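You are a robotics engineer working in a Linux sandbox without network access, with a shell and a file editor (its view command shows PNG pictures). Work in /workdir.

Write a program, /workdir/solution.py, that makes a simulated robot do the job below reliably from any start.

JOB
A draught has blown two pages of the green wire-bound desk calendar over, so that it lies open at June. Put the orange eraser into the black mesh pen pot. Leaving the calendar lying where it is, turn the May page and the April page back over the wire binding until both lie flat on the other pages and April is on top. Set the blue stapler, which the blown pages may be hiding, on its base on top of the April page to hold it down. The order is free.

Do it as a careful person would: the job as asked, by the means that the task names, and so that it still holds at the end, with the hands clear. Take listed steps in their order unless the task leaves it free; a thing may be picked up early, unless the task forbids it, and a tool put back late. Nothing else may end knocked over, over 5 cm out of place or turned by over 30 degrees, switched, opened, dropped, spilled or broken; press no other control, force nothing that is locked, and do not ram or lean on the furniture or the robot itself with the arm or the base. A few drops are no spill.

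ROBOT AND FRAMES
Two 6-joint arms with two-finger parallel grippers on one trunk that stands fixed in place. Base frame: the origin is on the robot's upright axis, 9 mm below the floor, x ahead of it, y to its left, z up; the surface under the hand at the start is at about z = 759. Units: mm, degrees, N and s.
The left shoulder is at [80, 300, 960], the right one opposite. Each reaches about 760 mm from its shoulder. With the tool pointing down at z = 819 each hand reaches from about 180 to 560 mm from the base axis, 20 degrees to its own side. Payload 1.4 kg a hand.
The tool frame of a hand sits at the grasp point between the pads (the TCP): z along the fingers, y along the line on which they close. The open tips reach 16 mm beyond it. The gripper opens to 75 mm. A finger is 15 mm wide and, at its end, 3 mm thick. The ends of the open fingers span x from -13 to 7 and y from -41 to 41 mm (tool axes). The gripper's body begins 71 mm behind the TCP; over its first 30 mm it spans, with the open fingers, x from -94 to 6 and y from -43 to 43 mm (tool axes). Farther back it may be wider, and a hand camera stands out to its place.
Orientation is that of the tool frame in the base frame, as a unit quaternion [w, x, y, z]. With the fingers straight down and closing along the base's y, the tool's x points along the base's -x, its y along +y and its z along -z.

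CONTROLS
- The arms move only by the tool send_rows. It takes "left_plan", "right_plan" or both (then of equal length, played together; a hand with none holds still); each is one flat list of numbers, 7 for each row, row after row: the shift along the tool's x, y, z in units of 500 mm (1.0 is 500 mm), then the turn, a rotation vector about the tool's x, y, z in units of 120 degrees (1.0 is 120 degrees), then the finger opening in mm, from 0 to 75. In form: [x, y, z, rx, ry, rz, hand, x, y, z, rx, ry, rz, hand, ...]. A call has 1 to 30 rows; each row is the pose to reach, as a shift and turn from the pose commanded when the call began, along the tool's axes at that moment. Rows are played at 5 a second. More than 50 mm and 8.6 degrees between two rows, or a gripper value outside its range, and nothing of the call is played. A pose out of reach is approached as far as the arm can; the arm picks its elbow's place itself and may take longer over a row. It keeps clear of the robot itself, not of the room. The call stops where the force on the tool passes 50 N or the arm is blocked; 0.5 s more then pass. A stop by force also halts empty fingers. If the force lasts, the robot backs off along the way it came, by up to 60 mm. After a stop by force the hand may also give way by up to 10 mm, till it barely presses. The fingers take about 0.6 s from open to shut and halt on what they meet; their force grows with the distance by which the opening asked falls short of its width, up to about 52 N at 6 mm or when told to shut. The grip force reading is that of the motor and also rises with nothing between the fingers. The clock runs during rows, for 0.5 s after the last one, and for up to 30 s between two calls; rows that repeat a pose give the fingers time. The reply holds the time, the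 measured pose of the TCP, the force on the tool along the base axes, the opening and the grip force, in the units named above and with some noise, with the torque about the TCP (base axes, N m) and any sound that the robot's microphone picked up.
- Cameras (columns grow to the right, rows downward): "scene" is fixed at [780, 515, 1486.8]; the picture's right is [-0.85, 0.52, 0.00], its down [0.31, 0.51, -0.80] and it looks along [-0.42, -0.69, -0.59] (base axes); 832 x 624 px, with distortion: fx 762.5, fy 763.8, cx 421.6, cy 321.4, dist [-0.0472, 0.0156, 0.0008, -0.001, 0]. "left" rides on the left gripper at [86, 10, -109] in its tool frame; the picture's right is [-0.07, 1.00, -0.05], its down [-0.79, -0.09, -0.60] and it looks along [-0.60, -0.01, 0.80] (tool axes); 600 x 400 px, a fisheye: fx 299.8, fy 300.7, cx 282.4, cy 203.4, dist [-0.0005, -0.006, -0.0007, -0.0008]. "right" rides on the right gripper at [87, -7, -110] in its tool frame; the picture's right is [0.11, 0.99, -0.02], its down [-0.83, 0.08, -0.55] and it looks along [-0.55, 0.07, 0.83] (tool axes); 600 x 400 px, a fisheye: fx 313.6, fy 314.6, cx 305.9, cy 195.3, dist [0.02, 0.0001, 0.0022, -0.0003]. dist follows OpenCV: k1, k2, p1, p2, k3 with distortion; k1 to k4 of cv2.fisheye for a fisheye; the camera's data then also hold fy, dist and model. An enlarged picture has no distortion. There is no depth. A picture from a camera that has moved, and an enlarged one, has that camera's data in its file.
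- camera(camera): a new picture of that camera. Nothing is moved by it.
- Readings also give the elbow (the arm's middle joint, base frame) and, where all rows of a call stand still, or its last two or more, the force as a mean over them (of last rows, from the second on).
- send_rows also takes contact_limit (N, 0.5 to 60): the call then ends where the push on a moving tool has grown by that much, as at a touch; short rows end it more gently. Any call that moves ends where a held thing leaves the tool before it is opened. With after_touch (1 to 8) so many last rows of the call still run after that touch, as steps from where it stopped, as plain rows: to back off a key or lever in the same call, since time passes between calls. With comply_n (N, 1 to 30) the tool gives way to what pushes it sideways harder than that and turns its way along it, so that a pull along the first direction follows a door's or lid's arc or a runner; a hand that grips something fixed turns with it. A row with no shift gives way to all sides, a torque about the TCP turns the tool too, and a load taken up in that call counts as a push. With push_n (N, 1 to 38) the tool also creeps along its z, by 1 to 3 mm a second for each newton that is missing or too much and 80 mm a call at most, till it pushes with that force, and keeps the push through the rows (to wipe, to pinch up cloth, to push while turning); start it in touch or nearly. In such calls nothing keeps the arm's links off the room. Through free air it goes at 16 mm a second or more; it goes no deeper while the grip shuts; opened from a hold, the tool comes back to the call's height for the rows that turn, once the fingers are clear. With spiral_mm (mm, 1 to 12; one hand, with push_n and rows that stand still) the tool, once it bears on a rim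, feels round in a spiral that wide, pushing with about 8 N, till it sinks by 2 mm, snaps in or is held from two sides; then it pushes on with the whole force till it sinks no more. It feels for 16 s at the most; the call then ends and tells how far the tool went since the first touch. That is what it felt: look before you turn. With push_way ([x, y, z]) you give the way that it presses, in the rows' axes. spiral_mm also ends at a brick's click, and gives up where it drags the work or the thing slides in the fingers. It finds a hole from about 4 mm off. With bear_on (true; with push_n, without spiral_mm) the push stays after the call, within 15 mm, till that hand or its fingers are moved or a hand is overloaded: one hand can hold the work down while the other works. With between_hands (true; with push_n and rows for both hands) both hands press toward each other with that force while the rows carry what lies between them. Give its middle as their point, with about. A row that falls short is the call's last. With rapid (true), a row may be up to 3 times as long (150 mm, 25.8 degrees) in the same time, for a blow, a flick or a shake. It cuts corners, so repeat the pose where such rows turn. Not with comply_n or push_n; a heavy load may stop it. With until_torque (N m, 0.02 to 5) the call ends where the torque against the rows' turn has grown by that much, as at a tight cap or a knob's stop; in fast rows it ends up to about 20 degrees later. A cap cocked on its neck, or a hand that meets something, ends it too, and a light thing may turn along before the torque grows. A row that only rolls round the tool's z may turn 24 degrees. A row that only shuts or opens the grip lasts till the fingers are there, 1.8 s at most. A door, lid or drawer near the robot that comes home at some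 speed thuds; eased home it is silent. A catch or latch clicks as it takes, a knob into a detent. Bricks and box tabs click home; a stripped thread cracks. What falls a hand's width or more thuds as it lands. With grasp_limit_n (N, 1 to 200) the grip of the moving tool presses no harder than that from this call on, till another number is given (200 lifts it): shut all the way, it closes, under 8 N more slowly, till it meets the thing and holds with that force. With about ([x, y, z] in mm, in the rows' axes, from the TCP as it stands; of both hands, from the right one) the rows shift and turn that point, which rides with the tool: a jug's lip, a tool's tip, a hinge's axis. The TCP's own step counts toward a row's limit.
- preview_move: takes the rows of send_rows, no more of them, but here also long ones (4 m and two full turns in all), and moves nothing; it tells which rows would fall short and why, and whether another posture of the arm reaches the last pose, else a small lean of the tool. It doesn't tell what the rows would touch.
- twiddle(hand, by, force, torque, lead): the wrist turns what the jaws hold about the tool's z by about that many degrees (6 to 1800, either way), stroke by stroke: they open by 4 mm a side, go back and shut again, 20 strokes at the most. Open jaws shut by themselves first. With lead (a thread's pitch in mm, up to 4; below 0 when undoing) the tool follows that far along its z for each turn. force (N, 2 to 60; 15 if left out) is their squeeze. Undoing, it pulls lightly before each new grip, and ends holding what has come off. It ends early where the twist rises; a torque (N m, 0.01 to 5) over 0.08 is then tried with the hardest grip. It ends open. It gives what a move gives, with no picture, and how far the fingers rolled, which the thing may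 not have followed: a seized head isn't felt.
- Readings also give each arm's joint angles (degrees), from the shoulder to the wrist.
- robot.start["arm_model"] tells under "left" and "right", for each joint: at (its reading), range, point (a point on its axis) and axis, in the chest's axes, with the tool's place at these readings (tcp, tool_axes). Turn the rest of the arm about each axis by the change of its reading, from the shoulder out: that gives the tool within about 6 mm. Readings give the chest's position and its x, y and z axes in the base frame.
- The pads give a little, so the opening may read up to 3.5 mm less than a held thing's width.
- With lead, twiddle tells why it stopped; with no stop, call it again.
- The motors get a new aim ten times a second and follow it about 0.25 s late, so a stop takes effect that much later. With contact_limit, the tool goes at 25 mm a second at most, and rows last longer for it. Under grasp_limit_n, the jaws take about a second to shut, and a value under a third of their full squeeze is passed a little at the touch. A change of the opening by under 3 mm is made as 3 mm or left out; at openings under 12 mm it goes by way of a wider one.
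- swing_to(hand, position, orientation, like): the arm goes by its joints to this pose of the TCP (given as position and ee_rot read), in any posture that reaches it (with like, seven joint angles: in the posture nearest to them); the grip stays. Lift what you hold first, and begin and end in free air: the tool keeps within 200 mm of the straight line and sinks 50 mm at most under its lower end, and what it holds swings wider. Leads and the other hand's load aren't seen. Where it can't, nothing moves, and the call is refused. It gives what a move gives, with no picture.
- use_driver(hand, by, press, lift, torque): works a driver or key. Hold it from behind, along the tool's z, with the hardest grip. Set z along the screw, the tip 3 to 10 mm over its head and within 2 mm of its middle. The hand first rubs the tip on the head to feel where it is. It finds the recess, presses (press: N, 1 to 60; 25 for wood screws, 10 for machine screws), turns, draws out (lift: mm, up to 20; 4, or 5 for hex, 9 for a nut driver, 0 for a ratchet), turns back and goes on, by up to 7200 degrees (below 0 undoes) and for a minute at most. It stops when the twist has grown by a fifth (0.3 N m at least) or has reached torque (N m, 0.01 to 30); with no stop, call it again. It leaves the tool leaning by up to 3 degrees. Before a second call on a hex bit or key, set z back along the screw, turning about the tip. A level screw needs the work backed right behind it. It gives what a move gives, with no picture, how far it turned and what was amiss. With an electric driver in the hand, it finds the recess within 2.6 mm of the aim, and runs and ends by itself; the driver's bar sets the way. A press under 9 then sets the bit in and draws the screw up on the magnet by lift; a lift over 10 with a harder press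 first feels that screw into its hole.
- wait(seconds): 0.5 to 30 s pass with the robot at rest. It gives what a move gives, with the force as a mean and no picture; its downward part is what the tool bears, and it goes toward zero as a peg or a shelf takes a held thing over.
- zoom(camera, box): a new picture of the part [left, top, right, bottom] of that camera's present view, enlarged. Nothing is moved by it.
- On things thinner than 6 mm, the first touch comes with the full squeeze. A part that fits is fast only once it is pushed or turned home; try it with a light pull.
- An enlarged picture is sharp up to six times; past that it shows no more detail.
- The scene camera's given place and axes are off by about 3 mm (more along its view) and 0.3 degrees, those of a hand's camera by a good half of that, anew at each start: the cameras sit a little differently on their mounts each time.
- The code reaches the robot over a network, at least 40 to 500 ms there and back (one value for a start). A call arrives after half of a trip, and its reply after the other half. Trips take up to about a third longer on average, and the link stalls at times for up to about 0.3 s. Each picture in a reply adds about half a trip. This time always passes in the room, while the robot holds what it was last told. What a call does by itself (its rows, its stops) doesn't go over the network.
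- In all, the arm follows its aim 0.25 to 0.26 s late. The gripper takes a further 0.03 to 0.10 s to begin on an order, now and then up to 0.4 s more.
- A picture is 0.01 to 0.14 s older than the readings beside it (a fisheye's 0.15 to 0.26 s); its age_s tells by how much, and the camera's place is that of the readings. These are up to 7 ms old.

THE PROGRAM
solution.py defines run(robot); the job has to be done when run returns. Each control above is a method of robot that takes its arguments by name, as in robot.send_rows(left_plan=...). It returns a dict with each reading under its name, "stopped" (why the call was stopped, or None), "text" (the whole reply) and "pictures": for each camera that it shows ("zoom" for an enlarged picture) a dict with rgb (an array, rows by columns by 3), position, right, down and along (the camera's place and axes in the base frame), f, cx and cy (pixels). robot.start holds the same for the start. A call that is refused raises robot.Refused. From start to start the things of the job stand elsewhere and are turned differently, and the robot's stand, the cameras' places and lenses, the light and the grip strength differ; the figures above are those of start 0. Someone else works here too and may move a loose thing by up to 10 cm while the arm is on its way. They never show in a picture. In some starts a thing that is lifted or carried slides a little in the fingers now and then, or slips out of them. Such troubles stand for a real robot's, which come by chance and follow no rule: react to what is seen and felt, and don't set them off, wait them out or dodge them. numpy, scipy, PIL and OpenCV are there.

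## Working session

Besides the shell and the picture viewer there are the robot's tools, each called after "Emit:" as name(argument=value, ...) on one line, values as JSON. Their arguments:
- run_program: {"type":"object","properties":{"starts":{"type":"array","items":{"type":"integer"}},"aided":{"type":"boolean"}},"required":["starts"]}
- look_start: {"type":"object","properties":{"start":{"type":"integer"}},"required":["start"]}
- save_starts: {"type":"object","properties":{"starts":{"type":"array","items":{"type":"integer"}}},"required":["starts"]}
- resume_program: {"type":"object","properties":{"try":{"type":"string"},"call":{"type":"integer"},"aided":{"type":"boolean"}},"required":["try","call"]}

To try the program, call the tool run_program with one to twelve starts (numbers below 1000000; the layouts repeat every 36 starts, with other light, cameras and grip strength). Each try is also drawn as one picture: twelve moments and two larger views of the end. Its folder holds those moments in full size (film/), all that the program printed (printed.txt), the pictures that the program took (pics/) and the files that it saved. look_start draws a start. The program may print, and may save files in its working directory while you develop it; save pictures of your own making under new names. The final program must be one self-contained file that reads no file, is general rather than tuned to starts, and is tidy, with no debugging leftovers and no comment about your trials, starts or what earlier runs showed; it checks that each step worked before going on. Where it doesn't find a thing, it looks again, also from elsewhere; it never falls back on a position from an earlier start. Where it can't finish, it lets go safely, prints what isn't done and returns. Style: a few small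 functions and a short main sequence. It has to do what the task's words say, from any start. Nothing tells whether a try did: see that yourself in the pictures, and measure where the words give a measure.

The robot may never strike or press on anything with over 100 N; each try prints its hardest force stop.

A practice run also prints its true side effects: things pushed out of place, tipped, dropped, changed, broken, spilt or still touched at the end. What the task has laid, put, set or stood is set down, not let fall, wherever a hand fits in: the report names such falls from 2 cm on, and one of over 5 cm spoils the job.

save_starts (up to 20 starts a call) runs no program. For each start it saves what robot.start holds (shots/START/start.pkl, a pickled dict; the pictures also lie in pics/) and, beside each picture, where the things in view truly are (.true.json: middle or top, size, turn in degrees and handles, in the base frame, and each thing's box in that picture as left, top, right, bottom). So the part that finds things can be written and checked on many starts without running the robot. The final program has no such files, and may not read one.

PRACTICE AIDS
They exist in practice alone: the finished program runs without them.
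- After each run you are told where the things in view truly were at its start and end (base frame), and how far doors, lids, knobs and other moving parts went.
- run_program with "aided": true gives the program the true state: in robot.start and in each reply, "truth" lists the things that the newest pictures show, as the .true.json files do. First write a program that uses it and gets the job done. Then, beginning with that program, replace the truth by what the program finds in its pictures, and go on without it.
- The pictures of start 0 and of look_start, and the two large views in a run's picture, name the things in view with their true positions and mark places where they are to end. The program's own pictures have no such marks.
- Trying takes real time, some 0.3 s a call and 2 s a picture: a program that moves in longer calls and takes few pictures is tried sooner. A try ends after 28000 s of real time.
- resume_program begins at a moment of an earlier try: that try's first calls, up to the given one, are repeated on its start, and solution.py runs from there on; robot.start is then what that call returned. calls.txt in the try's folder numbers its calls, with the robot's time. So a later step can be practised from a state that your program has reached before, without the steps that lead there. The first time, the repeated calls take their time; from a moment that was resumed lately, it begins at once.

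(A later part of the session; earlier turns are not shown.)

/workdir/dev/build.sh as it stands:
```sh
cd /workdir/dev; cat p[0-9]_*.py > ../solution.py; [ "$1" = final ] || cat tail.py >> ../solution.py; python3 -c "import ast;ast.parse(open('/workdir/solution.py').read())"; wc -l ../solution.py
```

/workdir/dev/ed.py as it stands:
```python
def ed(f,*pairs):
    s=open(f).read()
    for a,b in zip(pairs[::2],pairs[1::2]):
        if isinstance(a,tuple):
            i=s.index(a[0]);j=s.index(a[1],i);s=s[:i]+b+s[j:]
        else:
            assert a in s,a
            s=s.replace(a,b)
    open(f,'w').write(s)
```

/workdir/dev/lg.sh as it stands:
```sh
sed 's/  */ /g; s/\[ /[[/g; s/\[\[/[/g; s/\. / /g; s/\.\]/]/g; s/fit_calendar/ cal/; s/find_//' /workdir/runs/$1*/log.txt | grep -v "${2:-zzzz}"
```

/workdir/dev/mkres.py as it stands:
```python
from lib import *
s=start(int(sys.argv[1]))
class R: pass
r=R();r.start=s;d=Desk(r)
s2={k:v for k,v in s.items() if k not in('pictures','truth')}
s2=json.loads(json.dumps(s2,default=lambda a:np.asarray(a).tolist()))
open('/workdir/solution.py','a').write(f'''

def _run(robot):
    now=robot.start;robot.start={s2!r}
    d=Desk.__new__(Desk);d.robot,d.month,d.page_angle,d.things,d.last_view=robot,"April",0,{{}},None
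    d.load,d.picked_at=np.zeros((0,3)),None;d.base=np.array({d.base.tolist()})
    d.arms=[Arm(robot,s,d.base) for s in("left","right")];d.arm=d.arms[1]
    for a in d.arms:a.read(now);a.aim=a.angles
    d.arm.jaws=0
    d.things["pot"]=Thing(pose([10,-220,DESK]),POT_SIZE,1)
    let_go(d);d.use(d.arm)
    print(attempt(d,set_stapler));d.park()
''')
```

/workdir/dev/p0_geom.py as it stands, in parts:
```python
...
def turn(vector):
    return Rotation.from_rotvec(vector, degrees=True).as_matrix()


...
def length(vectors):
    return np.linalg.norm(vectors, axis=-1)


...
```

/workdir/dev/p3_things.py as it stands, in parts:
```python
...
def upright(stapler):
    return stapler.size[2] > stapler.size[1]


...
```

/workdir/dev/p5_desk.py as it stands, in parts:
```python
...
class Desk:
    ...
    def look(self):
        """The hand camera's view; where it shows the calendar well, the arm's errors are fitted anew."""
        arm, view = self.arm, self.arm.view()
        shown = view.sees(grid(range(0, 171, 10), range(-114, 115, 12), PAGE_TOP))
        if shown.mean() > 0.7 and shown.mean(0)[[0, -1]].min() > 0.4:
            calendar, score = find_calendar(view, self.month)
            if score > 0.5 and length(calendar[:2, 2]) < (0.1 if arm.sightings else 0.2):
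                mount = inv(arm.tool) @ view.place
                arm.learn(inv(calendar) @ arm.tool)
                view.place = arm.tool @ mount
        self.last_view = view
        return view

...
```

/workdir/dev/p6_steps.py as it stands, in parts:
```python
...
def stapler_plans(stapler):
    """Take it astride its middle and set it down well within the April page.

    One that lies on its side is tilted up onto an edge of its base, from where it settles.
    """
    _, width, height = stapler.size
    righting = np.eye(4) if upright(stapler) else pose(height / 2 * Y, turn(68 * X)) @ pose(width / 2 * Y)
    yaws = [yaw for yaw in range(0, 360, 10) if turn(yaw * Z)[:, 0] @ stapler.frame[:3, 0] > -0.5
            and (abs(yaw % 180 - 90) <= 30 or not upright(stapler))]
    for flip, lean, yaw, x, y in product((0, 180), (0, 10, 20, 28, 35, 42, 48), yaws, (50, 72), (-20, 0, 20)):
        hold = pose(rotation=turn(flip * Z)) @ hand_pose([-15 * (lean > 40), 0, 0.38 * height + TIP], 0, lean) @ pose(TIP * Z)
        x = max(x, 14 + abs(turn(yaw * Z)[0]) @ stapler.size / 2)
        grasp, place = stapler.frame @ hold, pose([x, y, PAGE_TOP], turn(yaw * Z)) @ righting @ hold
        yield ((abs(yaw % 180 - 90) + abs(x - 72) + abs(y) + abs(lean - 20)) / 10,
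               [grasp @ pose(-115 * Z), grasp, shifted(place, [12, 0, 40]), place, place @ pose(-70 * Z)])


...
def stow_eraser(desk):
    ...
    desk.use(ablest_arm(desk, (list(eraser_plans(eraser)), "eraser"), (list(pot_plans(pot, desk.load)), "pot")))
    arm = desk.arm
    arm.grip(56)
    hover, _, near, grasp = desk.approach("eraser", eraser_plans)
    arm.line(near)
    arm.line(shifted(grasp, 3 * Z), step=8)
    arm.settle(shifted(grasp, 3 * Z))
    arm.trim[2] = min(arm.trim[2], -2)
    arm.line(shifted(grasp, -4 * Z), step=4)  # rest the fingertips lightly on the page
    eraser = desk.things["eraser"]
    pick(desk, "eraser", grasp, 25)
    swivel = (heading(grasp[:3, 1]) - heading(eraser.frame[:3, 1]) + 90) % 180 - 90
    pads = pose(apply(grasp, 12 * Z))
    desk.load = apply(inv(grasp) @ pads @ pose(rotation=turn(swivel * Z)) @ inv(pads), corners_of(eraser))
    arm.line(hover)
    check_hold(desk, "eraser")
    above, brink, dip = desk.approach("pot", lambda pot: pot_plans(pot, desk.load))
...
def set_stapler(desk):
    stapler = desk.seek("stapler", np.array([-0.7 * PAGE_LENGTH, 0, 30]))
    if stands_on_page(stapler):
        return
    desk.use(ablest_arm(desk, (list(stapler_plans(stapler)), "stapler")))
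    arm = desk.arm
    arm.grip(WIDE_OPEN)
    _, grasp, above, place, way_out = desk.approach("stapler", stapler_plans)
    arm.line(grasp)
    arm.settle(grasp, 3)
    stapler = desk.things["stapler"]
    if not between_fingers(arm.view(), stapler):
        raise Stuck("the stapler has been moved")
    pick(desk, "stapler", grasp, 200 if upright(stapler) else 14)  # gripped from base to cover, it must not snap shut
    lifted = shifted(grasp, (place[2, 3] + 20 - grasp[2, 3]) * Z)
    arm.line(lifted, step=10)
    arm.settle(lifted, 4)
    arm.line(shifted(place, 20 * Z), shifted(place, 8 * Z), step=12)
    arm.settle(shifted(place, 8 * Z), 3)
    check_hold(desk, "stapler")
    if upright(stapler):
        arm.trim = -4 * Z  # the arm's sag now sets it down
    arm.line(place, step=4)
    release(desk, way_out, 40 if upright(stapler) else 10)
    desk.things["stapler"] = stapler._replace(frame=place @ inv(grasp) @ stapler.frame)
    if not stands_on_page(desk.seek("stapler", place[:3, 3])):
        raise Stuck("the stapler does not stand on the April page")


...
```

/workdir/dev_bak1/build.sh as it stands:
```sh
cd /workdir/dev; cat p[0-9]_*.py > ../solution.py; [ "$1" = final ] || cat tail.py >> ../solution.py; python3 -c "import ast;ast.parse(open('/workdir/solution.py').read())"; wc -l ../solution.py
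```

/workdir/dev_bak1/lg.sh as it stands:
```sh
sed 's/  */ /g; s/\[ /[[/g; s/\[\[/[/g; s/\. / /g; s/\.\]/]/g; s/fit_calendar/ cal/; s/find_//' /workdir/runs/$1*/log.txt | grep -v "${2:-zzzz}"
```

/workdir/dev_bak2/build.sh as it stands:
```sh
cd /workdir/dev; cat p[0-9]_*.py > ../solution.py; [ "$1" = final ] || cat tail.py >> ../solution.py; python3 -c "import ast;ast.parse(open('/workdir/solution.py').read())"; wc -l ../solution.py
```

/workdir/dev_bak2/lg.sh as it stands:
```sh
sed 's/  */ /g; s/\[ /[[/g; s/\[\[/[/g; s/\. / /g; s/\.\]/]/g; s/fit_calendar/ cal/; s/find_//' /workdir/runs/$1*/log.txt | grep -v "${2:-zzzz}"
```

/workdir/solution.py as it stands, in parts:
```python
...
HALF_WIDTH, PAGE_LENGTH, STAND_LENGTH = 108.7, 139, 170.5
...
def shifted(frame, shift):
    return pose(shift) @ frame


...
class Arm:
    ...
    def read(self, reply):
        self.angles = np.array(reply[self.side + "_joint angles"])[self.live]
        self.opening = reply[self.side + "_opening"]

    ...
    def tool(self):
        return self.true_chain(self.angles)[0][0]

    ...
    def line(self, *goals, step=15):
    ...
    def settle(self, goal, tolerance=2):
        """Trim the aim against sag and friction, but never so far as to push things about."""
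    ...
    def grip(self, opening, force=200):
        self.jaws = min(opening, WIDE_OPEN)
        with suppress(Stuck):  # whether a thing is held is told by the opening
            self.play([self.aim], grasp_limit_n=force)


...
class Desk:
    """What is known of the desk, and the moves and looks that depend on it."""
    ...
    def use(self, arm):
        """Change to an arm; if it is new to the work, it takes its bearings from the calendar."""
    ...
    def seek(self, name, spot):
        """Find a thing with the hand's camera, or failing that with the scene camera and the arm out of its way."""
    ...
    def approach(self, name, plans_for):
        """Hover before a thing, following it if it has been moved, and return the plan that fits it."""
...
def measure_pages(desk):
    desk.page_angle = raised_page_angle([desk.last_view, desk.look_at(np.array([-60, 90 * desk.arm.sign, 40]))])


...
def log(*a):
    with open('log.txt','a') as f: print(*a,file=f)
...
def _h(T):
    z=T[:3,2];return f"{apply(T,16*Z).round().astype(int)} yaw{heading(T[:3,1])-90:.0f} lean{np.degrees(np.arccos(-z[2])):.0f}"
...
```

Emit:
run_program(starts=[243,245,249])

```text
start 243: the program ran to its end; ended at 296 s after 174 calls; force stops 0; side effects: none; picture: runs/032_start243/film.png
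truly, at the start (base frame, mm): eraser middle [466.0, -5.0, 766.0], turned 7.0 degrees; pen pot middle [445.0, -159.0, 802.0], turned -83.0 degrees; april page middle [352.0, 51.0, 796.0], turned to 144.9 degrees (shut 0.0, open 335.0); may page middle [352.0, 51.0, 796.0], turned to 144.8 degrees (shut 0.0, open 335.0); stapler middle [320.0, 46.0, 768.0], turned -74.0 degrees; desk calendar middle [490.0, 68.0, 755.0], turned 97.0 degrees; sparkling water bottle middle [539.0, 395.0, 857.0], turned 117.0 degrees; lid middle [539.0, 395.0, 961.0], turned 117.0 degrees; hole punch lever middle [639.0, -383.0, 805.0], turned to -0.0 degrees (shut 0.0, open 16.0); june page middle [476.0, 66.0, 760.0], turned to 0.2 degrees (shut 0.0, open 335.0); july page middle [476.0, 66.0, 760.0], turned to 0.2 degrees (shut 0.0, open 335.0); august page middle [476.0, 66.0, 759.0], turned to 0.1 degrees (shut 0.0, open 335.0); september page middle [476.0, 66.0, 759.0], turned to 0.1 degrees (shut 0.0, open 335.0); october page middle [476.0, 66.0, 759.0], turned to 0.1 degrees (shut 0.0, open 335.0); november page middle [476.0, 66.0, 758.0], turned to 0.0 degrees (shut 0.0, open 335.0); december page middle [476.0, 66.0, 758.0], turned to -0.0 degrees (shut 0.0, open 335.0)
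truly, at the end (base frame, mm): eraser middle [445.0, -155.0, 761.0], turned 155.0 degrees; pen pot middle [445.0, -158.0, 802.0], turned -83.0 degrees; april page middle [477.0, 71.0, 761.0], turned to 0.3 degrees (shut 0.0, open 335.0); may page middle [477.0, 71.0, 761.0], turned to 0.3 degrees (shut 0.0, open 335.0); stapler middle [320.0, 46.0, 768.0], turned -74.0 degrees; desk calendar middle [491.0, 72.0, 755.0], turned 97.0 degrees; lid middle [539.0, 395.0, 961.0], turned 117.0 degrees; stapler arm middle [320.0, 45.0, 794.0], turned to -0.0 degrees (shut 0.0, open 9.0); sparkling water bottle middle [539.0, 395.0, 857.0], turned 117.0 degrees; june page middle [477.0, 71.0, 760.0], turned to 0.2 degrees (shut 0.0, open 335.0); july page middle [477.0, 71.0, 760.0], turned to 0.2 degrees (shut 0.0, open 335.0); august page middle [477.0, 71.0, 759.0], turned to 0.1 degrees (shut 0.0, open 335.0); september page middle [477.0, 71.0, 759.0], turned to 0.1 degrees (shut 0.0, open 335.0); october page middle [477.0, 71.0, 759.0], turned to 0.1 degrees (shut 0.0, open 335.0); november page middle [477.0, 71.0, 758.0], turned to 0.0 degrees (shut 0.0, open 335.0); december page middle [477.0, 71.0, 758.0], turned to -0.0 degrees (shut 0.0, open 335.0)
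truly, parts that move: april page turns from 0 (shut) to 335 (open) degrees: 144.9 at the start, 0.3 to 145.4 on the way, 0.3 at the end; may page turns from 0 (shut) to 335 (open) degrees: 144.8 at the start, 0.3 to 145.4 on the way, 0.3 at the end; hole punch lever turns from 0 (shut) to 16 (open) degrees: -0 at the start, -0 to -0 on the way, -0 at the end; june page turns from 0 (shut) to 335 (open) degrees: 0.2 at the start, 0.1 to 0.3 on the way, 0.2 at the end; july page turns from 0 (shut) to 335 (open) degrees: 0.2 at the start, 0.1 to 0.2 on the way, 0.2 at the end; august page turns from 0 (shut) to 335 (open) degrees: 0.1 at the start, 0.1 to 0.2 on the way, 0.1 at the end; september page turns from 0 (shut) to 335 (open) degrees: 0.1 at the start, 0 to 0.1 on the way, 0.1 at the end; october page turns from 0 (shut) to 335 (open) degrees: 0.1 at the start, 0 to 0.1 on the way, 0.1 at the end
topple False 85
topple False 85
topple False 85
topple False 85
topple False 85
Not done: pages turned back to April; stapler set on the April page (the right arm has no room or no reach).

start 245: the program ran to its end; ended at 227 s after 139 calls; force stops 0; side effects: none; picture: runs/032_start245/film.png
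truly, at the start (base frame, mm): eraser middle [592.0, -116.0, 772.0], turned -4.0 degrees; pen pot middle [541.0, -262.0, 804.0], turned -94.0 degrees; april page middle [491.0, -38.0, 800.0], turned to 146.4 degrees (shut 0.0, open 335.0); may page middle [491.0, -38.0, 800.0], turned to 146.3 degrees (shut 0.0, open 335.0); stapler middle [455.0, -43.0, 773.0], turned -82.0 degrees; desk calendar middle [630.0, -49.0, 761.0], turned 86.0 degrees; sparkling water bottle middle [635.0, -415.0, 863.0], turned -37.0 degrees; stapler arm middle [455.0, -45.0, 800.0], turned to -0.0 degrees (shut 0.0, open 9.0); lid middle [635.0, -415.0, 967.0], turned -37.0 degrees; hole punch lever middle [573.0, -524.0, 812.0], turned to -0.0 degrees (shut 0.0, open 16.0); sparkling water bottle middle [694.0, 198.0, 863.0], turned 32.0 degrees; hole punch middle [582.0, -527.0, 775.0], turned -110.0 degrees; lid middle [694.0, 198.0, 967.0], turned 32.0 degrees; june page middle [616.0, -48.0, 766.0], turned to 0.2 degrees (shut 0.0, open 335.0); july page middle [616.0, -48.0, 766.0], turned to 0.2 degrees (shut 0.0, open 335.0); august page middle [616.0, -48.0, 765.0], turned to 0.1 degrees (shut 0.0, open 335.0)
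truly, at the end (base frame, mm): eraser middle [541.0, -260.0, 766.0], turned -9.0 degrees; pen pot middle [540.0, -262.0, 804.0], turned -94.0 degrees; april page middle [611.0, -22.0, 766.0], turned to 0.1 degrees (shut 0.0, open 335.0); may page middle [611.0, -22.0, 766.0], turned to 0.1 degrees (shut 0.0, open 335.0); stapler middle [624.0, -26.0, 783.0], turned -125.0 degrees; desk calendar middle [625.0, -24.0, 761.0], turned 81.0 degrees; lid middle [635.0, -415.0, 967.0], turned -37.0 degrees; sparkling water bottle middle [635.0, -415.0, 863.0], turned -37.0 degrees; lid middle [694.0, 198.0, 967.0], turned 32.0 degrees; hole punch lever middle [573.0, -524.0, 812.0], turned to -0.0 degrees (shut 0.0, open 16.0)
truly, parts that move: april page turns from 0 (shut) to 335 (open) degrees: 146.4 at the start, 0 to 146.5 on the way, 0.1 at the end; may page turns from 0 (shut) to 335 (open) degrees: 146.3 at the start, 0 to 146.4 on the way, 0.1 at the end; stapler arm turns from 0 (shut) to 9 (open) degrees: -0 at the start, -0 to -0 on the way, -0 at the end; hole punch lever turns from 0 (shut) to 16 (open) degrees: -0 at the start, -0 to -0 on the way, -0 at the end; june page turns from 0 (shut) to 335 (open) degrees: 0.2 at the start, 0 to 0.3 on the way, 0.1 at the end; july page turns from 0 (shut) to 335 (open) degrees: 0.2 at the start, 0 to 0.2 on the way, 0.1 at the end; august page turns from 0 (shut) to 335 (open) degrees: 0.1 at the start, 0 to 0.2 on the way, 0 at the end; september page turns from 0 (shut) to 335 (open) degrees: 0.1 at the start, 0 to 0.1 on the way, 0 at the end
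topple False 85

start 249: the program ran to its end; ended at 216 s after 126 calls; force stops 0; side effects: none; picture: runs/032_start249/film.png
truly, at the start (base frame, mm): eraser middle [494.0, -53.0, 769.0], turned 2.0 degrees; pen pot middle [461.0, -204.0, 804.0], turned -88.0 degrees; april page middle [382.0, 13.0, 793.0], turned to 150.3 degrees (shut 0.0, open 335.0); may page middle [382.0, 13.0, 793.0], turned to 150.2 degrees (shut 0.0, open 335.0); stapler middle [348.0, 23.0, 768.0], turned -69.0 degrees; desk calendar middle [524.0, 19.0, 757.0], turned 92.0 degrees; hole punch lever middle [623.0, -436.0, 808.0], turned to -0.0 degrees (shut 0.0, open 16.0); stapler arm middle [349.0, 21.0, 791.0], turned to -0.0 degrees (shut 0.0, open 9.0); hole punch middle [630.0, -443.0, 771.0], turned -135.0 degrees; june page middle [510.0, 18.0, 762.0], turned to 0.2 degrees (shut 0.0, open 335.0); july page middle [510.0, 18.0, 762.0], turned to 0.2 degrees (shut 0.0, open 335.0); august page middle [510.0, 18.0, 762.0], turned to 0.1 degrees (shut 0.0, open 335.0); september page middle [510.0, 18.0, 761.0], turned to 0.1 degrees (shut 0.0, open 335.0); october page middle [510.0, 18.0, 761.0], turned to 0.1 degrees (shut 0.0, open 335.0); november page middle [510.0, 18.0, 760.0], turned to 0.0 degrees (shut 0.0, open 335.0); december page middle [510.0, 18.0, 760.0], turned to -0.0 degrees (shut 0.0, open 335.0)
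truly, at the end (base frame, mm): eraser middle [462.0, -206.0, 763.0], turned 151.0 degrees; pen pot middle [464.0, -204.0, 804.0], turned -87.0 degrees; april page middle [513.0, 24.0, 762.0], turned to 0.2 degrees (shut 0.0, open 335.0); may page middle [513.0, 24.0, 762.0], turned to 0.1 degrees (shut 0.0, open 335.0); stapler middle [512.0, 15.0, 777.0], turned -90.0 degrees; desk calendar middle [527.0, 24.0, 757.0], turned 92.0 degrees; stapler arm middle [513.0, 14.0, 801.0], turned to -0.0 degrees (shut 0.0, open 9.0); hole punch lever middle [623.0, -436.0, 808.0], turned to -0.0 degrees (shut 0.0, open 16.0); june page middle [513.0, 24.0, 762.0], turned to 0.1 degrees (shut 0.0, open 335.0); july page middle [513.0, 24.0, 762.0], turned to 0.1 degrees (shut 0.0, open 335.0); august page middle [513.0, 24.0, 761.0], turned to 0.1 degrees (shut 0.0, open 335.0); september page middle [513.0, 24.0, 761.0], turned to 0.1 degrees (shut 0.0, open 335.0); october page middle [513.0, 24.0, 761.0], turned to 0.0 degrees (shut 0.0, open 335.0); november page middle [513.0, 24.0, 760.0], turned to 0.0 degrees (shut 0.0, open 335.0); december page middle [513.0, 24.0, 760.0], turned to -0.0 degrees (shut 0.0, open 335.0); january page middle [513.0, 24.0, 755.0], turned to 360.0 degrees (shut 0.0, open 335.0)
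truly, parts that move: april page turns from 0 (shut) to 335 (open) degrees: 150.3 at the start, 0 to 150.5 on the way, 0.2 at the end; may page turns from 0 (shut) to 335 (open) degrees: 150.2 at the start, 0 to 150.4 on the way, 0.1 at the end; hole punch lever turns from 0 (shut) to 16 (open) degrees: -0 at the start, -0 to -0 on the way, -0 at the end; stapler arm turns from 0 (shut) to 9 (open) degrees: -0 at the start, -0 to -0 on the way, -0 at the end; june page turns from 0 (shut) to 335 (open) degrees: 0.2 at the start, 0 to 0.3 on the way, 0.1 at the end; july page turns from 0 (shut) to 335 (open) degrees: 0.2 at the start, 0 to 0.2 on the way, 0.1 at the end; august page turns from 0 (shut) to 335 (open) degrees: 0.1 at the start, 0 to 0.2 on the way, 0.1 at the end; september page turns from 0 (shut) to 335 (open) degrees: 0.1 at the start, 0 to 0.1 on the way, 0.1 at the end
topple True 20
```

```bash
cd /workdir/dev && for s in 245 249; do sh lg.sh 032_start$s "calendar\|let_go\|rank\|view\|pot " | sed -n '/TOPPLED/,$p' | cut -c1-160; done; cat > probe.py <<'E'

def _run(robot):
    desk=Desk(robot);desk.use(desk.arms[1]);measure_pages(desk)
    pot=desk.seek("pot",-1.5*HALF_WIDTH*Y);e=desk.seek("eraser",PAGE_LENGTH/2*X);arm=desk.arm;arm.grip(56)
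    hover,_,near,grasp=desk.approach("eraser",eraser_plans)
    arm.line(near);arm.line(shifted(grasp,6*Z),step=8);arm.settle(shifted(grasp,6*Z))
    out=[]
    for dz in range(6,-19,-3):
        arm.line(shifted(grasp,dz*Z));r=robot.wait(seconds=0.5);arm.read(r)
        out.append(f"{dz}:{arm.tool[2,3]-grasp[2,3]:.1f}/{r['right_wrist_force'][2]:.1f}")
    log('PROBE',_h(grasp),'trim',arm.trim[2].round(1),'\n  ',*out)
E
sh build.sh && cat probe.py >> ../solution.py
```

```text
TOPPLED
stapler scene [98 8 4] y-133 [157 40 59] 0.88
stapler hand [99 8 4] y55 [157 40 59] 0.94
stands_on_page False
grip (75,) -> 74.9 at [-251 -263 241] yaw5 lean15
stapler hand [92 16 4] y56 [156 39 58] 0.96
settle [89 10 30] yaw56 lean42 err [-0.4 -0.9 -0.5] trim [-3.5 0.3 -9 ] q[21 63 56 21 71 -24]
between_fingers True
grip (0, 200) -> 36.9 at [88 9 27] yaw56 lean42
grip (0, 200) -> 36.9 at [88 9 27] yaw56 lean42
settle [89 10 50] yaw56 lean42 err [-1.6 -0.5 1.7] trim [7.3 6.8 13.6] q[21 65 43 32 72 -24]
settle [70 16 38] yaw60 lean42 err [-0.1 0.1 -5.4] trim [4.5 10.7 20 ] q[22 61 52 29 70 -26]
grip (76.9,) -> 74.8 at [72 16 28] yaw59 lean42
stapler hand [78 25 4] y59 [158 40 59] 0.95
stands_on_page True
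set_stapler ====== done
cpu 34 calls 139
TOPPLED
stapler scene [10 7 4] y58 [145 37 54] 0.94
stapler hand [16 12 4] y58 [141 36 53] 0.94
stands_on_page False
grip (75,) -> 75.0 at [-15 -23 169] yaw45 lean14
stapler hand [17 13 4] y59 [144 37 54] 0.93
settle [22 20 27] yaw59 lean35 err [0.6 0.1 0.5] trim [1.5 1.3 -1.6] q[37 42 93 8 74 -19]
between_fingers True
grip (0, 200) -> 33.0 at [23 21 28] yaw59 lean35
grip (0, 200) -> 33.0 at [23 21 28] yaw59 lean35
settle [22 20 47] yaw59 lean35 err [1.3 0.3 2.1] trim [7.5 5.5 17.7] q[37 39 88 16 74 -19]
settle [72 9 35] yaw90 lean35 err [-2.5 -1.9 0.1] trim [4.4 1 15.5] q[29 58 56 44 56 -56]
grip (73.0,) -> 72.9 at [72 11 24] yaw-270 lean35
stapler hand [71 -3 4] y87 [142 36 53] 0.95
stands_on_page True
set_stapler ====== done
cpu 34 calls 126
1053 ../solution.py
```

Emit:
run_program(starts=[242,230,225])

```text
start 242: the program ran to its end; ended at 59 s after 50 calls; force stops 0; side effects: calendar june is still touched; calendar july is still touched; picture: runs/033_start242/film.png
truly, at the start (base frame, mm): eraser middle [535.0, -160.0, 761.0], turned -6.0 degrees; pen pot middle [479.0, -306.0, 797.0], turned -96.0 degrees; april page middle [434.0, -80.0, 786.0], turned to 148.8 degrees (shut 0.0, open 335.0); may page middle [434.0, -80.0, 786.0], turned to 148.7 degrees (shut 0.0, open 335.0); stapler middle [392.0, -65.0, 761.0], turned -99.0 degrees; desk calendar middle [574.0, -94.0, 749.0], turned 84.0 degrees; stapler arm middle [392.0, -66.0, 786.0], turned to -0.0 degrees (shut 0.0, open 9.0); june page middle [561.0, -93.0, 754.0], turned to 0.2 degrees (shut 0.0, open 335.0); july page middle [561.0, -93.0, 754.0], turned to 0.2 degrees (shut 0.0, open 335.0); august page middle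 [561.0, -93.0, 753.0], turned to 0.1 degrees (shut 0.0, open 335.0); september page middle [561.0, -93.0, 753.0], turned to 0.1 degrees (shut 0.0, open 335.0); october page middle [561.0, -93.0, 753.0], turned to 0.1 degrees (shut 0.0, open 335.0); november page middle [561.0, -93.0, 752.0], turned to 0.0 degrees (shut 0.0, open 335.0); december page middle [561.0, -93.0, 752.0], turned to -0.0 degrees (shut 0.0, open 335.0); hole punch lever middle [576.0, -524.0, 799.0], turned to -0.0 degrees (shut 0.0, open 16.0); january page middle [560.0, -93.0, 747.0], turned to 360.0 degrees (shut 0.0, open 335.0)
truly, at the end (base frame, mm): eraser middle [538.0, -159.0, 760.0], turned -6.0 degrees; pen pot middle [479.0, -306.0, 797.0], turned -96.0 degrees; april page middle [437.0, -79.0, 785.0], turned to 149.8 degrees (shut 0.0, open 335.0); may page middle [437.0, -79.0, 785.0], turned to 149.8 degrees (shut 0.0, open 335.0); stapler middle [392.0, -65.0, 761.0], turned -99.0 degrees; desk calendar middle [578.0, -93.0, 749.0], turned 84.0 degrees; june page middle [564.0, -92.0, 753.0], turned to 0.1 degrees (shut 0.0, open 335.0); july page middle [564.0, -92.0, 753.0], turned to 0.1 degrees (shut 0.0, open 335.0); august page middle [564.0, -92.0, 753.0], turned to 0.0 degrees (shut 0.0, open 335.0); september page middle [564.0, -92.0, 753.0], turned to 0.0 degrees (shut 0.0, open 335.0); october page middle [564.0, -92.0, 752.0], turned to 0.0 degrees (shut 0.0, open 335.0); november page middle [564.0, -92.0, 752.0], turned to 0.0 degrees (shut 0.0, open 335.0); december page middle [564.0, -92.0, 752.0], turned to -0.0 degrees (shut 0.0, open 335.0); january page middle [564.0, -92.0, 747.0], turned to 360.0 degrees (shut 0.0, open 335.0); calendar stand middle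 [580.0, -93.0, 747.0], turned to -0.0 degrees (shut 0.0, open 24.0); stapler arm middle [392.0, -66.0, 786.0], turned to -0.0 degrees (shut 0.0, open 9.0)
truly, parts that move: april page turns from 0 (shut) to 335 (open) degrees: 148.8 at the start, 148.8 to 149.8 on the way, 149.8 at the end; may page turns from 0 (shut) to 335 (open) degrees: 148.7 at the start, 148.7 to 149.8 on the way, 149.8 at the end; stapler arm turns from 0 (shut) to 9 (open) degrees: -0 at the start, -0 to -0 on the way, -0 at the end; june page turns from 0 (shut) to 335 (open) degrees: 0.2 at the start, 0.1 to 0.2 on the way, 0.1 at the end; july page turns from 0 (shut) to 335 (open) degrees: 0.2 at the start, 0.1 to 0.2 on the way, 0.1 at the end; august page turns from 0 (shut) to 335 (open) degrees: 0.1 at the start, 0 to 0.1 on the way, 0 at the end; september page turns from 0 (shut) to 335 (open) degrees: 0.1 at the start, 0 to 0.1 on the way, 0 at the end; october page turns from 0 (shut) to 335 (open) degrees: 0.1 at the start, 0 to 0.1 on the way, 0 at the end

start 230: the program ran to its end; ended at 68 s after 48 calls; force stops 0; side effects: calendar june is still touched; calendar july is still touched; calendar august is still touched; picture: runs/033_start230/film.png
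truly, at the start (base frame, mm): eraser middle [476.0, -61.0, 769.0], turned -5.0 degrees; pen pot middle [423.0, -207.0, 802.0], turned -95.0 degrees; april page middle [374.0, 18.0, 795.0], turned to 148.1 degrees (shut 0.0, open 335.0); may page middle [375.0, 18.0, 796.0], turned to 148.0 degrees (shut 0.0, open 335.0); stapler middle [340.0, 33.0, 769.0], turned -99.0 degrees; desk calendar middle [515.0, 6.0, 758.0], turned 85.0 degrees; hole punch lever middle [568.0, -441.0, 807.0], turned to -0.0 degrees (shut 0.0, open 16.0); hole punch middle [577.0, -446.0, 771.0], turned -119.0 degrees; stapler arm middle [340.0, 32.0, 793.0], turned to -0.0 degrees (shut 0.0, open 9.0); june page middle [501.0, 7.0, 763.0], turned to 0.2 degrees (shut 0.0, open 335.0); july page middle [501.0, 7.0, 763.0], turned to 0.2 degrees (shut 0.0, open 335.0); august page middle [501.0, 7.0, 762.0], turned to 0.1 degrees (shut 0.0, open 335.0); september page middle [501.0, 7.0, 762.0], turned to 0.1 degrees (shut 0.0, open 335.0); october page middle [501.0, 7.0, 762.0], turned to 0.1 degrees (shut 0.0, open 335.0); november page middle [501.0, 7.0, 761.0], turned to 0.0 degrees (shut 0.0, open 335.0); december page middle [501.0, 7.0, 761.0], turned to -0.0 degrees (shut 0.0, open 335.0)
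truly, at the end (base frame, mm): eraser middle [477.0, -61.0, 768.0], turned -5.0 degrees; pen pot middle [423.0, -207.0, 802.0], turned -95.0 degrees; april page middle [375.0, 18.0, 795.0], turned to 148.3 degrees (shut 0.0, open 335.0); may page middle [375.0, 18.0, 796.0], turned to 148.2 degrees (shut 0.0, open 335.0); stapler middle [340.0, 33.0, 769.0], turned -99.0 degrees; desk calendar middle [515.0, 6.0, 758.0], turned 85.0 degrees; june page middle [501.0, 7.0, 762.0], turned to 0.0 degrees (shut 0.0, open 335.0); july page middle [501.0, 7.0, 762.0], turned to 0.0 degrees (shut 0.0, open 335.0); august page middle [501.0, 7.0, 762.0], turned to 0.0 degrees (shut 0.0, open 335.0); september page middle [501.0, 7.0, 762.0], turned to 0.0 degrees (shut 0.0, open 335.0); october page middle [501.0, 7.0, 761.0], turned to 0.0 degrees (shut 0.0, open 335.0); november page middle [501.0, 7.0, 761.0], turned to 0.0 degrees (shut 0.0, open 335.0); december page middle [501.0, 7.0, 761.0], turned to -0.0 degrees (shut 0.0, open 335.0); january page middle [501.0, 7.0, 755.0], turned to 360.0 degrees (shut 0.0, open 335.0); calendar stand middle [517.0, 6.0, 756.0], turned to -0.0 degrees (shut 0.0, open 24.0); stapler arm middle [340.0, 32.0, 793.0], turned to -0.0 degrees (shut 0.0, open 9.0)
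truly, parts that move: april page turns from 0 (shut) to 335 (open) degrees: 148.1 at the start, 148.1 to 148.3 on the way, 148.3 at the end; may page turns from 0 (shut) to 335 (open) degrees: 148 at the start, 148 to 148.2 on the way, 148.2 at the end; hole punch lever turns from 0 (shut) to 16 (open) degrees: -0 at the start, -0 to -0 on the way, -0 at the end; stapler arm turns from 0 (shut) to 9 (open) degrees: -0 at the start, -0 to -0 on the way, -0 at the end; june page turns from 0 (shut) to 335 (open) degrees: 0.2 at the start, 0 to 0.2 on the way, 0 at the end; july page turns from 0 (shut) to 335 (open) degrees: 0.2 at the start, 0 to 0.2 on the way, 0 at the end; august page turns from 0 (shut) to 335 (open) degrees: 0.1 at the start, 0 to 0.1 on the way, 0 at the end; september page turns from 0 (shut) to 335 (open) degrees: 0.1 at the start, 0 to 0.1 on the way, 0 at the end

start 225: the program ran to its end; ended at 66 s after 48 calls; force stops 0; side effects: calendar june is still touched; calendar july is still touched; picture: runs/033_start225/film.png
truly, at the start (base frame, mm): eraser middle [606.0, -112.0, 755.0], turned -6.0 degrees; pen pot middle [550.0, -256.0, 786.0], turned -96.0 degrees; april page middle [506.0, -31.0, 784.0], turned to 146.3 degrees (shut 0.0, open 335.0); may page middle [507.0, -31.0, 784.0], turned to 146.3 degrees (shut 0.0, open 335.0); stapler middle [476.0, -31.0, 756.0], turned -80.0 degrees; desk calendar middle [646.0, -45.0, 745.0], turned 84.0 degrees; stapler arm middle [476.0, -32.0, 781.0], turned to -0.0 degrees (shut 0.0, open 9.0)
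truly, at the end (base frame, mm): eraser middle [611.0, -110.0, 755.0], turned -6.0 degrees; pen pot middle [550.0, -256.0, 786.0], turned -96.0 degrees; april page middle [510.0, -29.0, 782.0], turned to 148.2 degrees (shut 0.0, open 335.0); may page middle [510.0, -29.0, 782.0], turned to 148.2 degrees (shut 0.0, open 335.0); stapler middle [476.0, -31.0, 756.0], turned -80.0 degrees; desk calendar middle [650.0, -43.0, 745.0], turned 84.0 degrees; june page middle [637.0, -42.0, 749.0], turned to 0.2 degrees (shut 0.0, open 335.0); july page middle [637.0, -42.0, 749.0], turned to 0.1 degrees (shut 0.0, open 335.0); august page middle [637.0, -42.0, 749.0], turned to 0.1 degrees (shut 0.0, open 335.0); september page middle [637.0, -42.0, 749.0], turned to 0.1 degrees (shut 0.0, open 335.0); october page middle [637.0, -42.0, 748.0], turned to 0.0 degrees (shut 0.0, open 335.0); november page middle [636.0, -42.0, 748.0], turned to 0.0 degrees (shut 0.0, open 335.0); december page middle [636.0, -42.0, 748.0], turned to -0.0 degrees (shut 0.0, open 335.0); january page middle [636.0, -42.0, 742.0], turned to 360.0 degrees (shut 0.0, open 335.0); february page middle [636.0, -42.0, 742.0], turned to 360.0 degrees (shut 0.0, open 335.0); calendar stand middle [653.0, -44.0, 743.0], turned to -0.0 degrees (shut 0.0, open 24.0)
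truly, parts that move: april page turns from 0 (shut) to 335 (open) degrees: 146.3 at the start, 146.3 to 148.2 on the way, 148.2 at the end; may page turns from 0 (shut) to 335 (open) degrees: 146.3 at the start, 146.3 to 148.2 on the way, 148.2 at the end; stapler arm turns from 0 (shut) to 9 (open) degrees: -0 at the start, -0 to -0 on the way, -0 at the end; june page turns from 0 (shut) to 335 (open) degrees: 0.2 at the start, 0.2 to 0.2 on the way, 0.2 at the end; july page turns from 0 (shut) to 335 (open) degrees: 0.2 at the start, 0.1 to 0.2 on the way, 0.1 at the end; august page turns from 0 (shut) to 335 (open) degrees: 0.1 at the start, 0.1 to 0.1 on the way, 0.1 at the end; september page turns from 0 (shut) to 335 (open) degrees: 0.1 at the start, 0.1 to 0.1 on the way, 0.1 at the end; october page turns from 0 (shut) to 335 (open) degrees: 0.1 at the start, 0 to 0.1 on the way, 0 at the end
```

```bash
cd /workdir/runs; grep -h -A1 PROBE 033*/log.txt; ls -d 033*
```

```text
PROBE [ 45 -68   8] yaw30 lean40 trim -2.0 
   6:6.5/1.7 3:4.7/2.4 0:-0.3/1.5 -3:-1.1/2.3 -6:-3.0/0.9 -9:-5.0/2.1 -12:-5.1/3.5 -15:-5.4/3.2 -18:-6.0/4.4
--
PROBE [ 62 -69   6] yaw1 lean20 trim -7.4 
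   6:5.1/1.2 3:2.4/2.1 0:0.5/1.8 -3:-1.8/2.5 -6:-1.8/3.2 -9:-1.8/5.4 -12:-2.7/5.6 -15:-2.6/6.4 -18:-2.6/7.5
--
PROBE [ 60 -69   6] yaw1 lean20 trim -2.7 
   6:3.9/0.3 3:3.9/0.3 0:3.3/1.7 -3:-0.6/0.9 -6:-1.9/1.0 -9:-1.8/2.6 -12:-2.5/3.5 -15:-2.5/4.1 -18:-3.3/5.0
033_start225
033_start230
033_start242
```

```bash
cd /workdir/dev && sed -i 's/arm.line(shifted(grasp, -4 \* Z), step=4)/arm.line(shifted(grasp, -5 * Z), step=4)/' p6_steps.py && sh build.sh && python3 mkres.py 241; tail -2 ../runs/029_start241/calls.txt
```

```text
1053 ../solution.py
152 247.9 s wait
153 248.2 s camera
```

Emit:
resume_program(try="029_start241", call=152)

```text
start 241: the program crashed; ended at 279 s after 21 calls; force stops 0; side effects: none; picture: runs/034_start241/film.png
truly, at the start (base frame, mm): eraser middle [501.0, -54.0, 763.0], turned 3.0 degrees; pen pot middle [469.0, -206.0, 799.0], turned -87.0 degrees; april page middle [385.0, 10.0, 782.0], turned to 155.3 degrees (shut 0.0, open 335.0); may page middle [385.0, 10.0, 782.0], turned to 155.2 degrees (shut 0.0, open 335.0); stapler middle [338.0, -1.0, 762.0], turned -75.0 degrees; desk calendar middle [530.0, 18.0, 752.0], turned 93.0 degrees; hole punch lever middle [580.0, -414.0, 801.0], turned to -0.0 degrees (shut 0.0, open 16.0); hole punch middle [586.0, -422.0, 765.0], turned -143.0 degrees; sparkling water bottle middle [666.0, -325.0, 854.0], turned 101.0 degrees; lid middle [666.0, -325.0, 957.0], turned 101.0 degrees; stapler arm middle [338.0, -3.0, 785.0], turned to -0.0 degrees (shut 0.0, open 9.0); june page middle [516.0, 17.0, 757.0], turned to 0.2 degrees (shut 0.0, open 335.0); july page middle [516.0, 17.0, 756.0], turned to 0.2 degrees (shut 0.0, open 335.0); august page middle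 [516.0, 17.0, 756.0], turned to 0.1 degrees (shut 0.0, open 335.0); september page middle [516.0, 17.0, 756.0], turned to 0.1 degrees (shut 0.0, open 335.0); october page middle [516.0, 17.0, 755.0], turned to 0.1 degrees (shut 0.0, open 335.0)
truly, at the end (base frame, mm): eraser middle [477.0, -201.0, 758.0], turned -159.0 degrees; pen pot middle [474.0, -201.0, 799.0], turned -89.0 degrees; april page middle [518.0, 14.0, 757.0], turned to 0.1 degrees (shut 0.0, open 335.0); may page middle [518.0, 14.0, 757.0], turned to 0.1 degrees (shut 0.0, open 335.0); stapler middle [552.0, 23.0, 773.0], turned 134.0 degrees; desk calendar middle [532.0, 15.0, 752.0], turned 94.0 degrees; june page middle [518.0, 14.0, 756.0], turned to 0.1 degrees (shut 0.0, open 335.0); july page middle [518.0, 14.0, 756.0], turned to 0.1 degrees (shut 0.0, open 335.0); august page middle [518.0, 14.0, 756.0], turned to 0.1 degrees (shut 0.0, open 335.0); september page middle [518.0, 14.0, 755.0], turned to 0.0 degrees (shut 0.0, open 335.0); october page middle [518.0, 14.0, 755.0], turned to 0.0 degrees (shut 0.0, open 335.0); november page middle [518.0, 14.0, 755.0], turned to 0.0 degrees (shut 0.0, open 335.0); december page middle [518.0, 14.0, 754.0], turned to -0.0 degrees (shut 0.0, open 335.0); stapler arm middle [568.0, 40.0, 773.0], turned to -0.0 degrees (shut 0.0, open 9.0); january page middle [518.0, 14.0, 749.0], turned to 360.0 degrees (shut 0.0, open 335.0); february page middle [518.0, 14.0, 749.0], turned to 360.0 degrees (shut 0.0, open 335.0)
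truly, parts that move: april page turns from 0 (shut) to 335 (open) degrees: 155.3 at the start, 0.1 to 155.3 on the way, 0.1 at the end; may page turns from 0 (shut) to 335 (open) degrees: 155.2 at the start, 0.1 to 155.2 on the way, 0.1 at the end; hole punch lever turns from 0 (shut) to 16 (open) degrees: -0 at the start, -0 to -0 on the way, -0 at the end; stapler arm turns from 0 (shut) to 9 (open) degrees: -0 at the start, -0 to 0.3 on the way, -0 at the end; june page turns from 0 (shut) to 335 (open) degrees: 0.2 at the start, 0.1 to 0.2 on the way, 0.1 at the end; july page turns from 0 (shut) to 335 (open) degrees: 0.2 at the start, 0.1 to 0.2 on the way, 0.1 at the end; august page turns from 0 (shut) to 335 (open) degrees: 0.1 at the start, 0.1 to 0.1 on the way, 0.1 at the end; september page turns from 0 (shut) to 335 (open) degrees: 0.1 at the start, 0 to 0.1 on the way, 0 at the end
Traceback (most recent call last):
  File "solution.py", line 1053, in run
    t=_t.process_time();_run(_R(robot));log('cpu',round(_t.process_time()-t),'calls',_N[0])
                        ~~~~^^^^^^^^^^^
  File "solution.py", line 1064, in _run
    let_go(d);d.use(d.arm)
              ~~~~~^^^^^^^
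  File "solution.py", line 686, in use
    raise Stuck("the calendar is not to be seen")
<run_path>.Stuck: the calendar is not to be seen
```

```bash
cd /workdir/dev && sh lg.sh 034_start241 "let_go\|view" | sed -n '1,70p' | cut -c1-200
```

```text
calendar April [-11.3 -30.5 -11.3] [-3.3 4.2 0.7] 0.47
calendar April [-14.6 -24.6 -13.9] [-2.5 5.1 0.8] 0.46
calendar April [107.3 33 40.6] [14.5 -2.7 39.1] 0.22
```

```bash
cd /workdir/dev && python3 - <<'E'
from ed import ed
ed('p5_desk.py',
'''            if score > 0.5 and length(calendar[:2, 2]) < (0.1 if arm.sightings else 0.2):
''','''            least_score, most_tilt = (0.5, 0.1) if arm.sightings else (0.42, 0.2)
            if score > least_score and length(calendar[:2, 2]) < most_tilt:
''')
E
sh build.sh && python3 mkres.py 241
```

```text
1054 ../solution.py
```

Emit:
resume_program(try="029_start241", call=152)

```text
start 241: the program ran to its end; ended at 673 s after 228 calls; force stops 0; side effects: none; picture: runs/035_start241/film.png
truly, at the start (base frame, mm): eraser middle [501.0, -54.0, 763.0], turned 3.0 degrees; pen pot middle [469.0, -206.0, 799.0], turned -87.0 degrees; april page middle [385.0, 10.0, 782.0], turned to 155.3 degrees (shut 0.0, open 335.0); may page middle [385.0, 10.0, 782.0], turned to 155.2 degrees (shut 0.0, open 335.0); stapler middle [338.0, -1.0, 762.0], turned -75.0 degrees; desk calendar middle [530.0, 18.0, 752.0], turned 93.0 degrees; hole punch lever middle [580.0, -414.0, 801.0], turned to -0.0 degrees (shut 0.0, open 16.0); hole punch middle [586.0, -422.0, 765.0], turned -143.0 degrees; sparkling water bottle middle [666.0, -325.0, 854.0], turned 101.0 degrees; lid middle [666.0, -325.0, 957.0], turned 101.0 degrees; stapler arm middle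 [338.0, -3.0, 785.0], turned to -0.0 degrees (shut 0.0, open 9.0); june page middle [516.0, 17.0, 757.0], turned to 0.2 degrees (shut 0.0, open 335.0); july page middle [516.0, 17.0, 756.0], turned to 0.2 degrees (shut 0.0, open 335.0); august page middle [516.0, 17.0, 756.0], turned to 0.1 degrees (shut 0.0, open 335.0); september page middle [516.0, 17.0, 756.0], turned to 0.1 degrees (shut 0.0, open 335.0); october page middle [516.0, 17.0, 755.0], turned to 0.1 degrees (shut 0.0, open 335.0)
truly, at the end (base frame, mm): eraser middle [477.0, -201.0, 758.0], turned -159.0 degrees; pen pot middle [474.0, -201.0, 799.0], turned -89.0 degrees; april page middle [518.0, 14.0, 757.0], turned to 0.2 degrees (shut 0.0, open 335.0); may page middle [518.0, 14.0, 757.0], turned to 0.1 degrees (shut 0.0, open 335.0); stapler middle [520.0, 22.0, 772.0], turned 99.0 degrees; desk calendar middle [532.0, 15.0, 752.0], turned 94.0 degrees; hole punch lever middle [580.0, -414.0, 801.0], turned to -0.0 degrees (shut 0.0, open 16.0); lid middle [666.0, -325.0, 957.0], turned 101.0 degrees; stapler arm middle [520.0, 23.0, 795.0], turned to -0.0 degrees (shut 0.0, open 9.0); hole punch middle [586.0, -422.0, 765.0], turned -143.0 degrees; sparkling water bottle middle [666.0, -325.0, 854.0], turned 101.0 degrees
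truly, parts that move: april page turns from 0 (shut) to 335 (open) degrees: 155.3 at the start, 0 to 155.3 on the way, 0.2 at the end; may page turns from 0 (shut) to 335 (open) degrees: 155.2 at the start, 0 to 155.2 on the way, 0.1 at the end; hole punch lever turns from 0 (shut) to 16 (open) degrees: -0 at the start, -0 to -0 on the way, -0 at the end; stapler arm turns from 0 (shut) to 9 (open) degrees: -0 at the start, -0 to 0.4 on the way, -0 at the end; june page turns from 0 (shut) to 335 (open) degrees: 0.2 at the start, 0 to 0.2 on the way, 0.1 at the end; july page turns from 0 (shut) to 335 (open) degrees: 0.2 at the start, 0 to 0.2 on the way, 0.1 at the end; august page turns from 0 (shut) to 335 (open) degrees: 0.1 at the start, 0 to 0.2 on the way, 0.1 at the end; september page turns from 0 (shut) to 335 (open) degrees: 0.1 at the start, 0 to 0.1 on the way, 0.1 at the end
stuck: the stapler does not stand on the April page
stuck: the stapler does not stand on the April page
stuck: the stapler does not stand on the April page
stuck: the stapler does not stand on the April page
None
```

```bash
cd /workdir/dev && R=$(ls ../runs | tail -1); echo $R; sh lg.sh $R "let_go\|view" | sed -n '1,70p' | cut -c1-200
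```

```text
035_start241
calendar April [-11.4 -30.5 -11.2] [-3.3 4.2 0.7] 0.47
stapler scene [117 12 3] y-49 [140 52 36] 0.91
calendar April [6 2 -1.8] [-0 0.3 0.1] 0.45
stapler hand None
stapler hand None
stapler hand None
calendar April [4.7 -0.7 -3.9] [-0.2 0.4 0.7] 0.46
stapler hand None
calendar April [7.9 -9.3 -3 ] [-0.5 0.1 0.6] 0.45
stapler hand None
calendar April [4.6 -6.7 -2.8] [-0.1 0.5 0.5] 0.45
stapler hand None
stapler scene [118 12 4] y-49 [140 52 36] 0.91
stands_on_page False
rank left stapler n246 7 [123 7 19] yaw-49 lean28 . [24 17 57] yaw-80 lean71
rank right stapler n0 
calendar April [-14.3 6.1 -14.9] [0.5 6.1 2.5] 0.50
grip (75,) -> 74.9 at [35 25 155] yaw-32 lean26
rank left stapler n260 6 [123 7 19] yaw-49 lean28 . [24 17 57] yaw-80 lean71
stapler hand [115 19 4] y-49 [136 51 34] 0.89
rank left stapler n260 7 [122 11 18] yaw-49 lean28 . [24 17 56] yaw-80 lean71
settle [122 11 18] yaw-49 lean28 err [-0.4 -0.9 2 ] trim [1.6 -0.9 -2.8] q[25 69 44 46 79 -15]
between_fingers True
grip (0, 14) -> 53.5 at [123 11 20] yaw-49 lean28
grip (0, 14) -> 53.5 at [123 11 20] yaw-49 lean28
settle [122 11 44] yaw-49 lean28 err [-1 -0.8 0.2] trim [3.9 -1.7 4 ] q[25 69 36 53 79 -15]
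settle [86 -5 41] yaw-80 lean71 err [0.1 0.1 -3.2] trim [5.4 -7.3 20 ] q[41 51 111 -45 112 -68]
grip (63.5,) -> 63.3 at [89 -9 44] yaw-82 lean69
calendar April [1.6 1.7 -0.6] [0.1 0.3 0.1] 0.49
stapler hand [125 23 4] y-64 [134 50 34] 0.83
stands_on_page False
!! STUCK in set_stapler the stapler does not stand on the April page
calendar April [-1.3 0 -0.8] [0.1 0.3 0 ] 0.42
stapler hand None
stapler scene [124 18 4] y-51 [138 52 35] 0.91
calendar April [2.6 1.1 -0.7] [0.1 0.1 0.1] 0.49
stapler hand [125 23 4] y-65 [135 50 34] 0.80
stands_on_page False
rank left stapler n265 21 [128 16 18] yaw-65 lean28 . [24 17 56] yaw-80 lean71
rank right stapler n0 
grip (75,) -> 74.9 at [67 51 160] yaw-30 lean25
rank left stapler n265 21 [128 16 18] yaw-65 lean28 . [24 17 56] yaw-80 lean71
stapler hand [119 15 4] y-66 [138 52 35] 0.90
rank left stapler n261 17 [121 11 19] yaw-66 lean28 . [24 17 56] yaw-80 lean71
settle [121 11 19] yaw-66 lean28 err [0.4 -0.3 -1.6] trim [-1 -2.3 -6.3] q[24 73 36 53 71 -32]
between_fingers True
grip (0, 14) -> 52.8 at [121 10 14] yaw-65 lean28
grip (0, 14) -> 52.8 at [121 10 14] yaw-65 lean28
settle [121 11 44] yaw-66 lean28 err [-0 -1.2 -0.1] trim [2 -3 3.5] q[24 78 18 66 71 -32]
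settle [86 -5 41] yaw-80 lean71 err [-0.4 0.3 -3.6] trim [6.1 -6.7 20 ] q[41 51 111 -45 112 -68]
grip (62.8,) -> 63.0 at [87 -6 39] yaw-84 lean68
calendar April [0.8 2.6 0.5] [0.2 0.2 0.3] 0.57
stapler hand [73 2 4] y-69 [134 50 34] 0.79
stands_on_page False
!! STUCK in set_stapler the stapler does not stand on the April page
calendar April [-8.6 3.7 4.3] [-1.6 0.7 -2.2] 0.44
stapler hand None
stapler scene [75 -3 4] y-83 [138 51 35] 0.93
calendar April [2 -1.1 -0.8] [-0 0.1 -0.1] 0.58
stapler hand [75 3 4] y-83 [134 50 34] 0.71
stands_on_page False
rank left stapler n245 16 [76 -5 18] yaw-83 lean28 . [24 17 55] yaw-80 lean71
rank right stapler n36 28 [75 0 22] yaw-263 lean48 . [15 -20 51] yaw50 lean75
grip (75,) -> 74.9 at [29 22 165] yaw-30 lean20
rank left stapler n245 16 [76 -5 18] yaw-83 lean28 . [24 17 55] yaw-80 lean71
stapler hand [71 -1 4] y-83 [136 51 34] 0.89
rank left stapler n236 14 [72 -6 18] yaw-83 lean28 . [24 17 56] yaw-80 lean71
settle [72 -6 18] yaw-83 lean28 err [1.1 -0.4 1.8] trim [0.4 -3.2 -1.6] q[27 65 51 51 66 -46]
between_fingers True
grip (0, 14) -> 52.8 at [74 -7 20] yaw-83 lean28
```

```bash
cd /workdir/dev && python3 - <<'E'
from ed import ed
ed('p6_steps.py',
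'''    if upright(stapler):
        arm.trim = -4 * Z  # the arm's sag now sets it down
''','''    arm.trim[2] -= 13  # let the page take the weight
''','turn(68 * X)','turn(66 * X)')
E
sh build.sh && python3 mkres.py 241
```

```text
1053 ../solution.py
```

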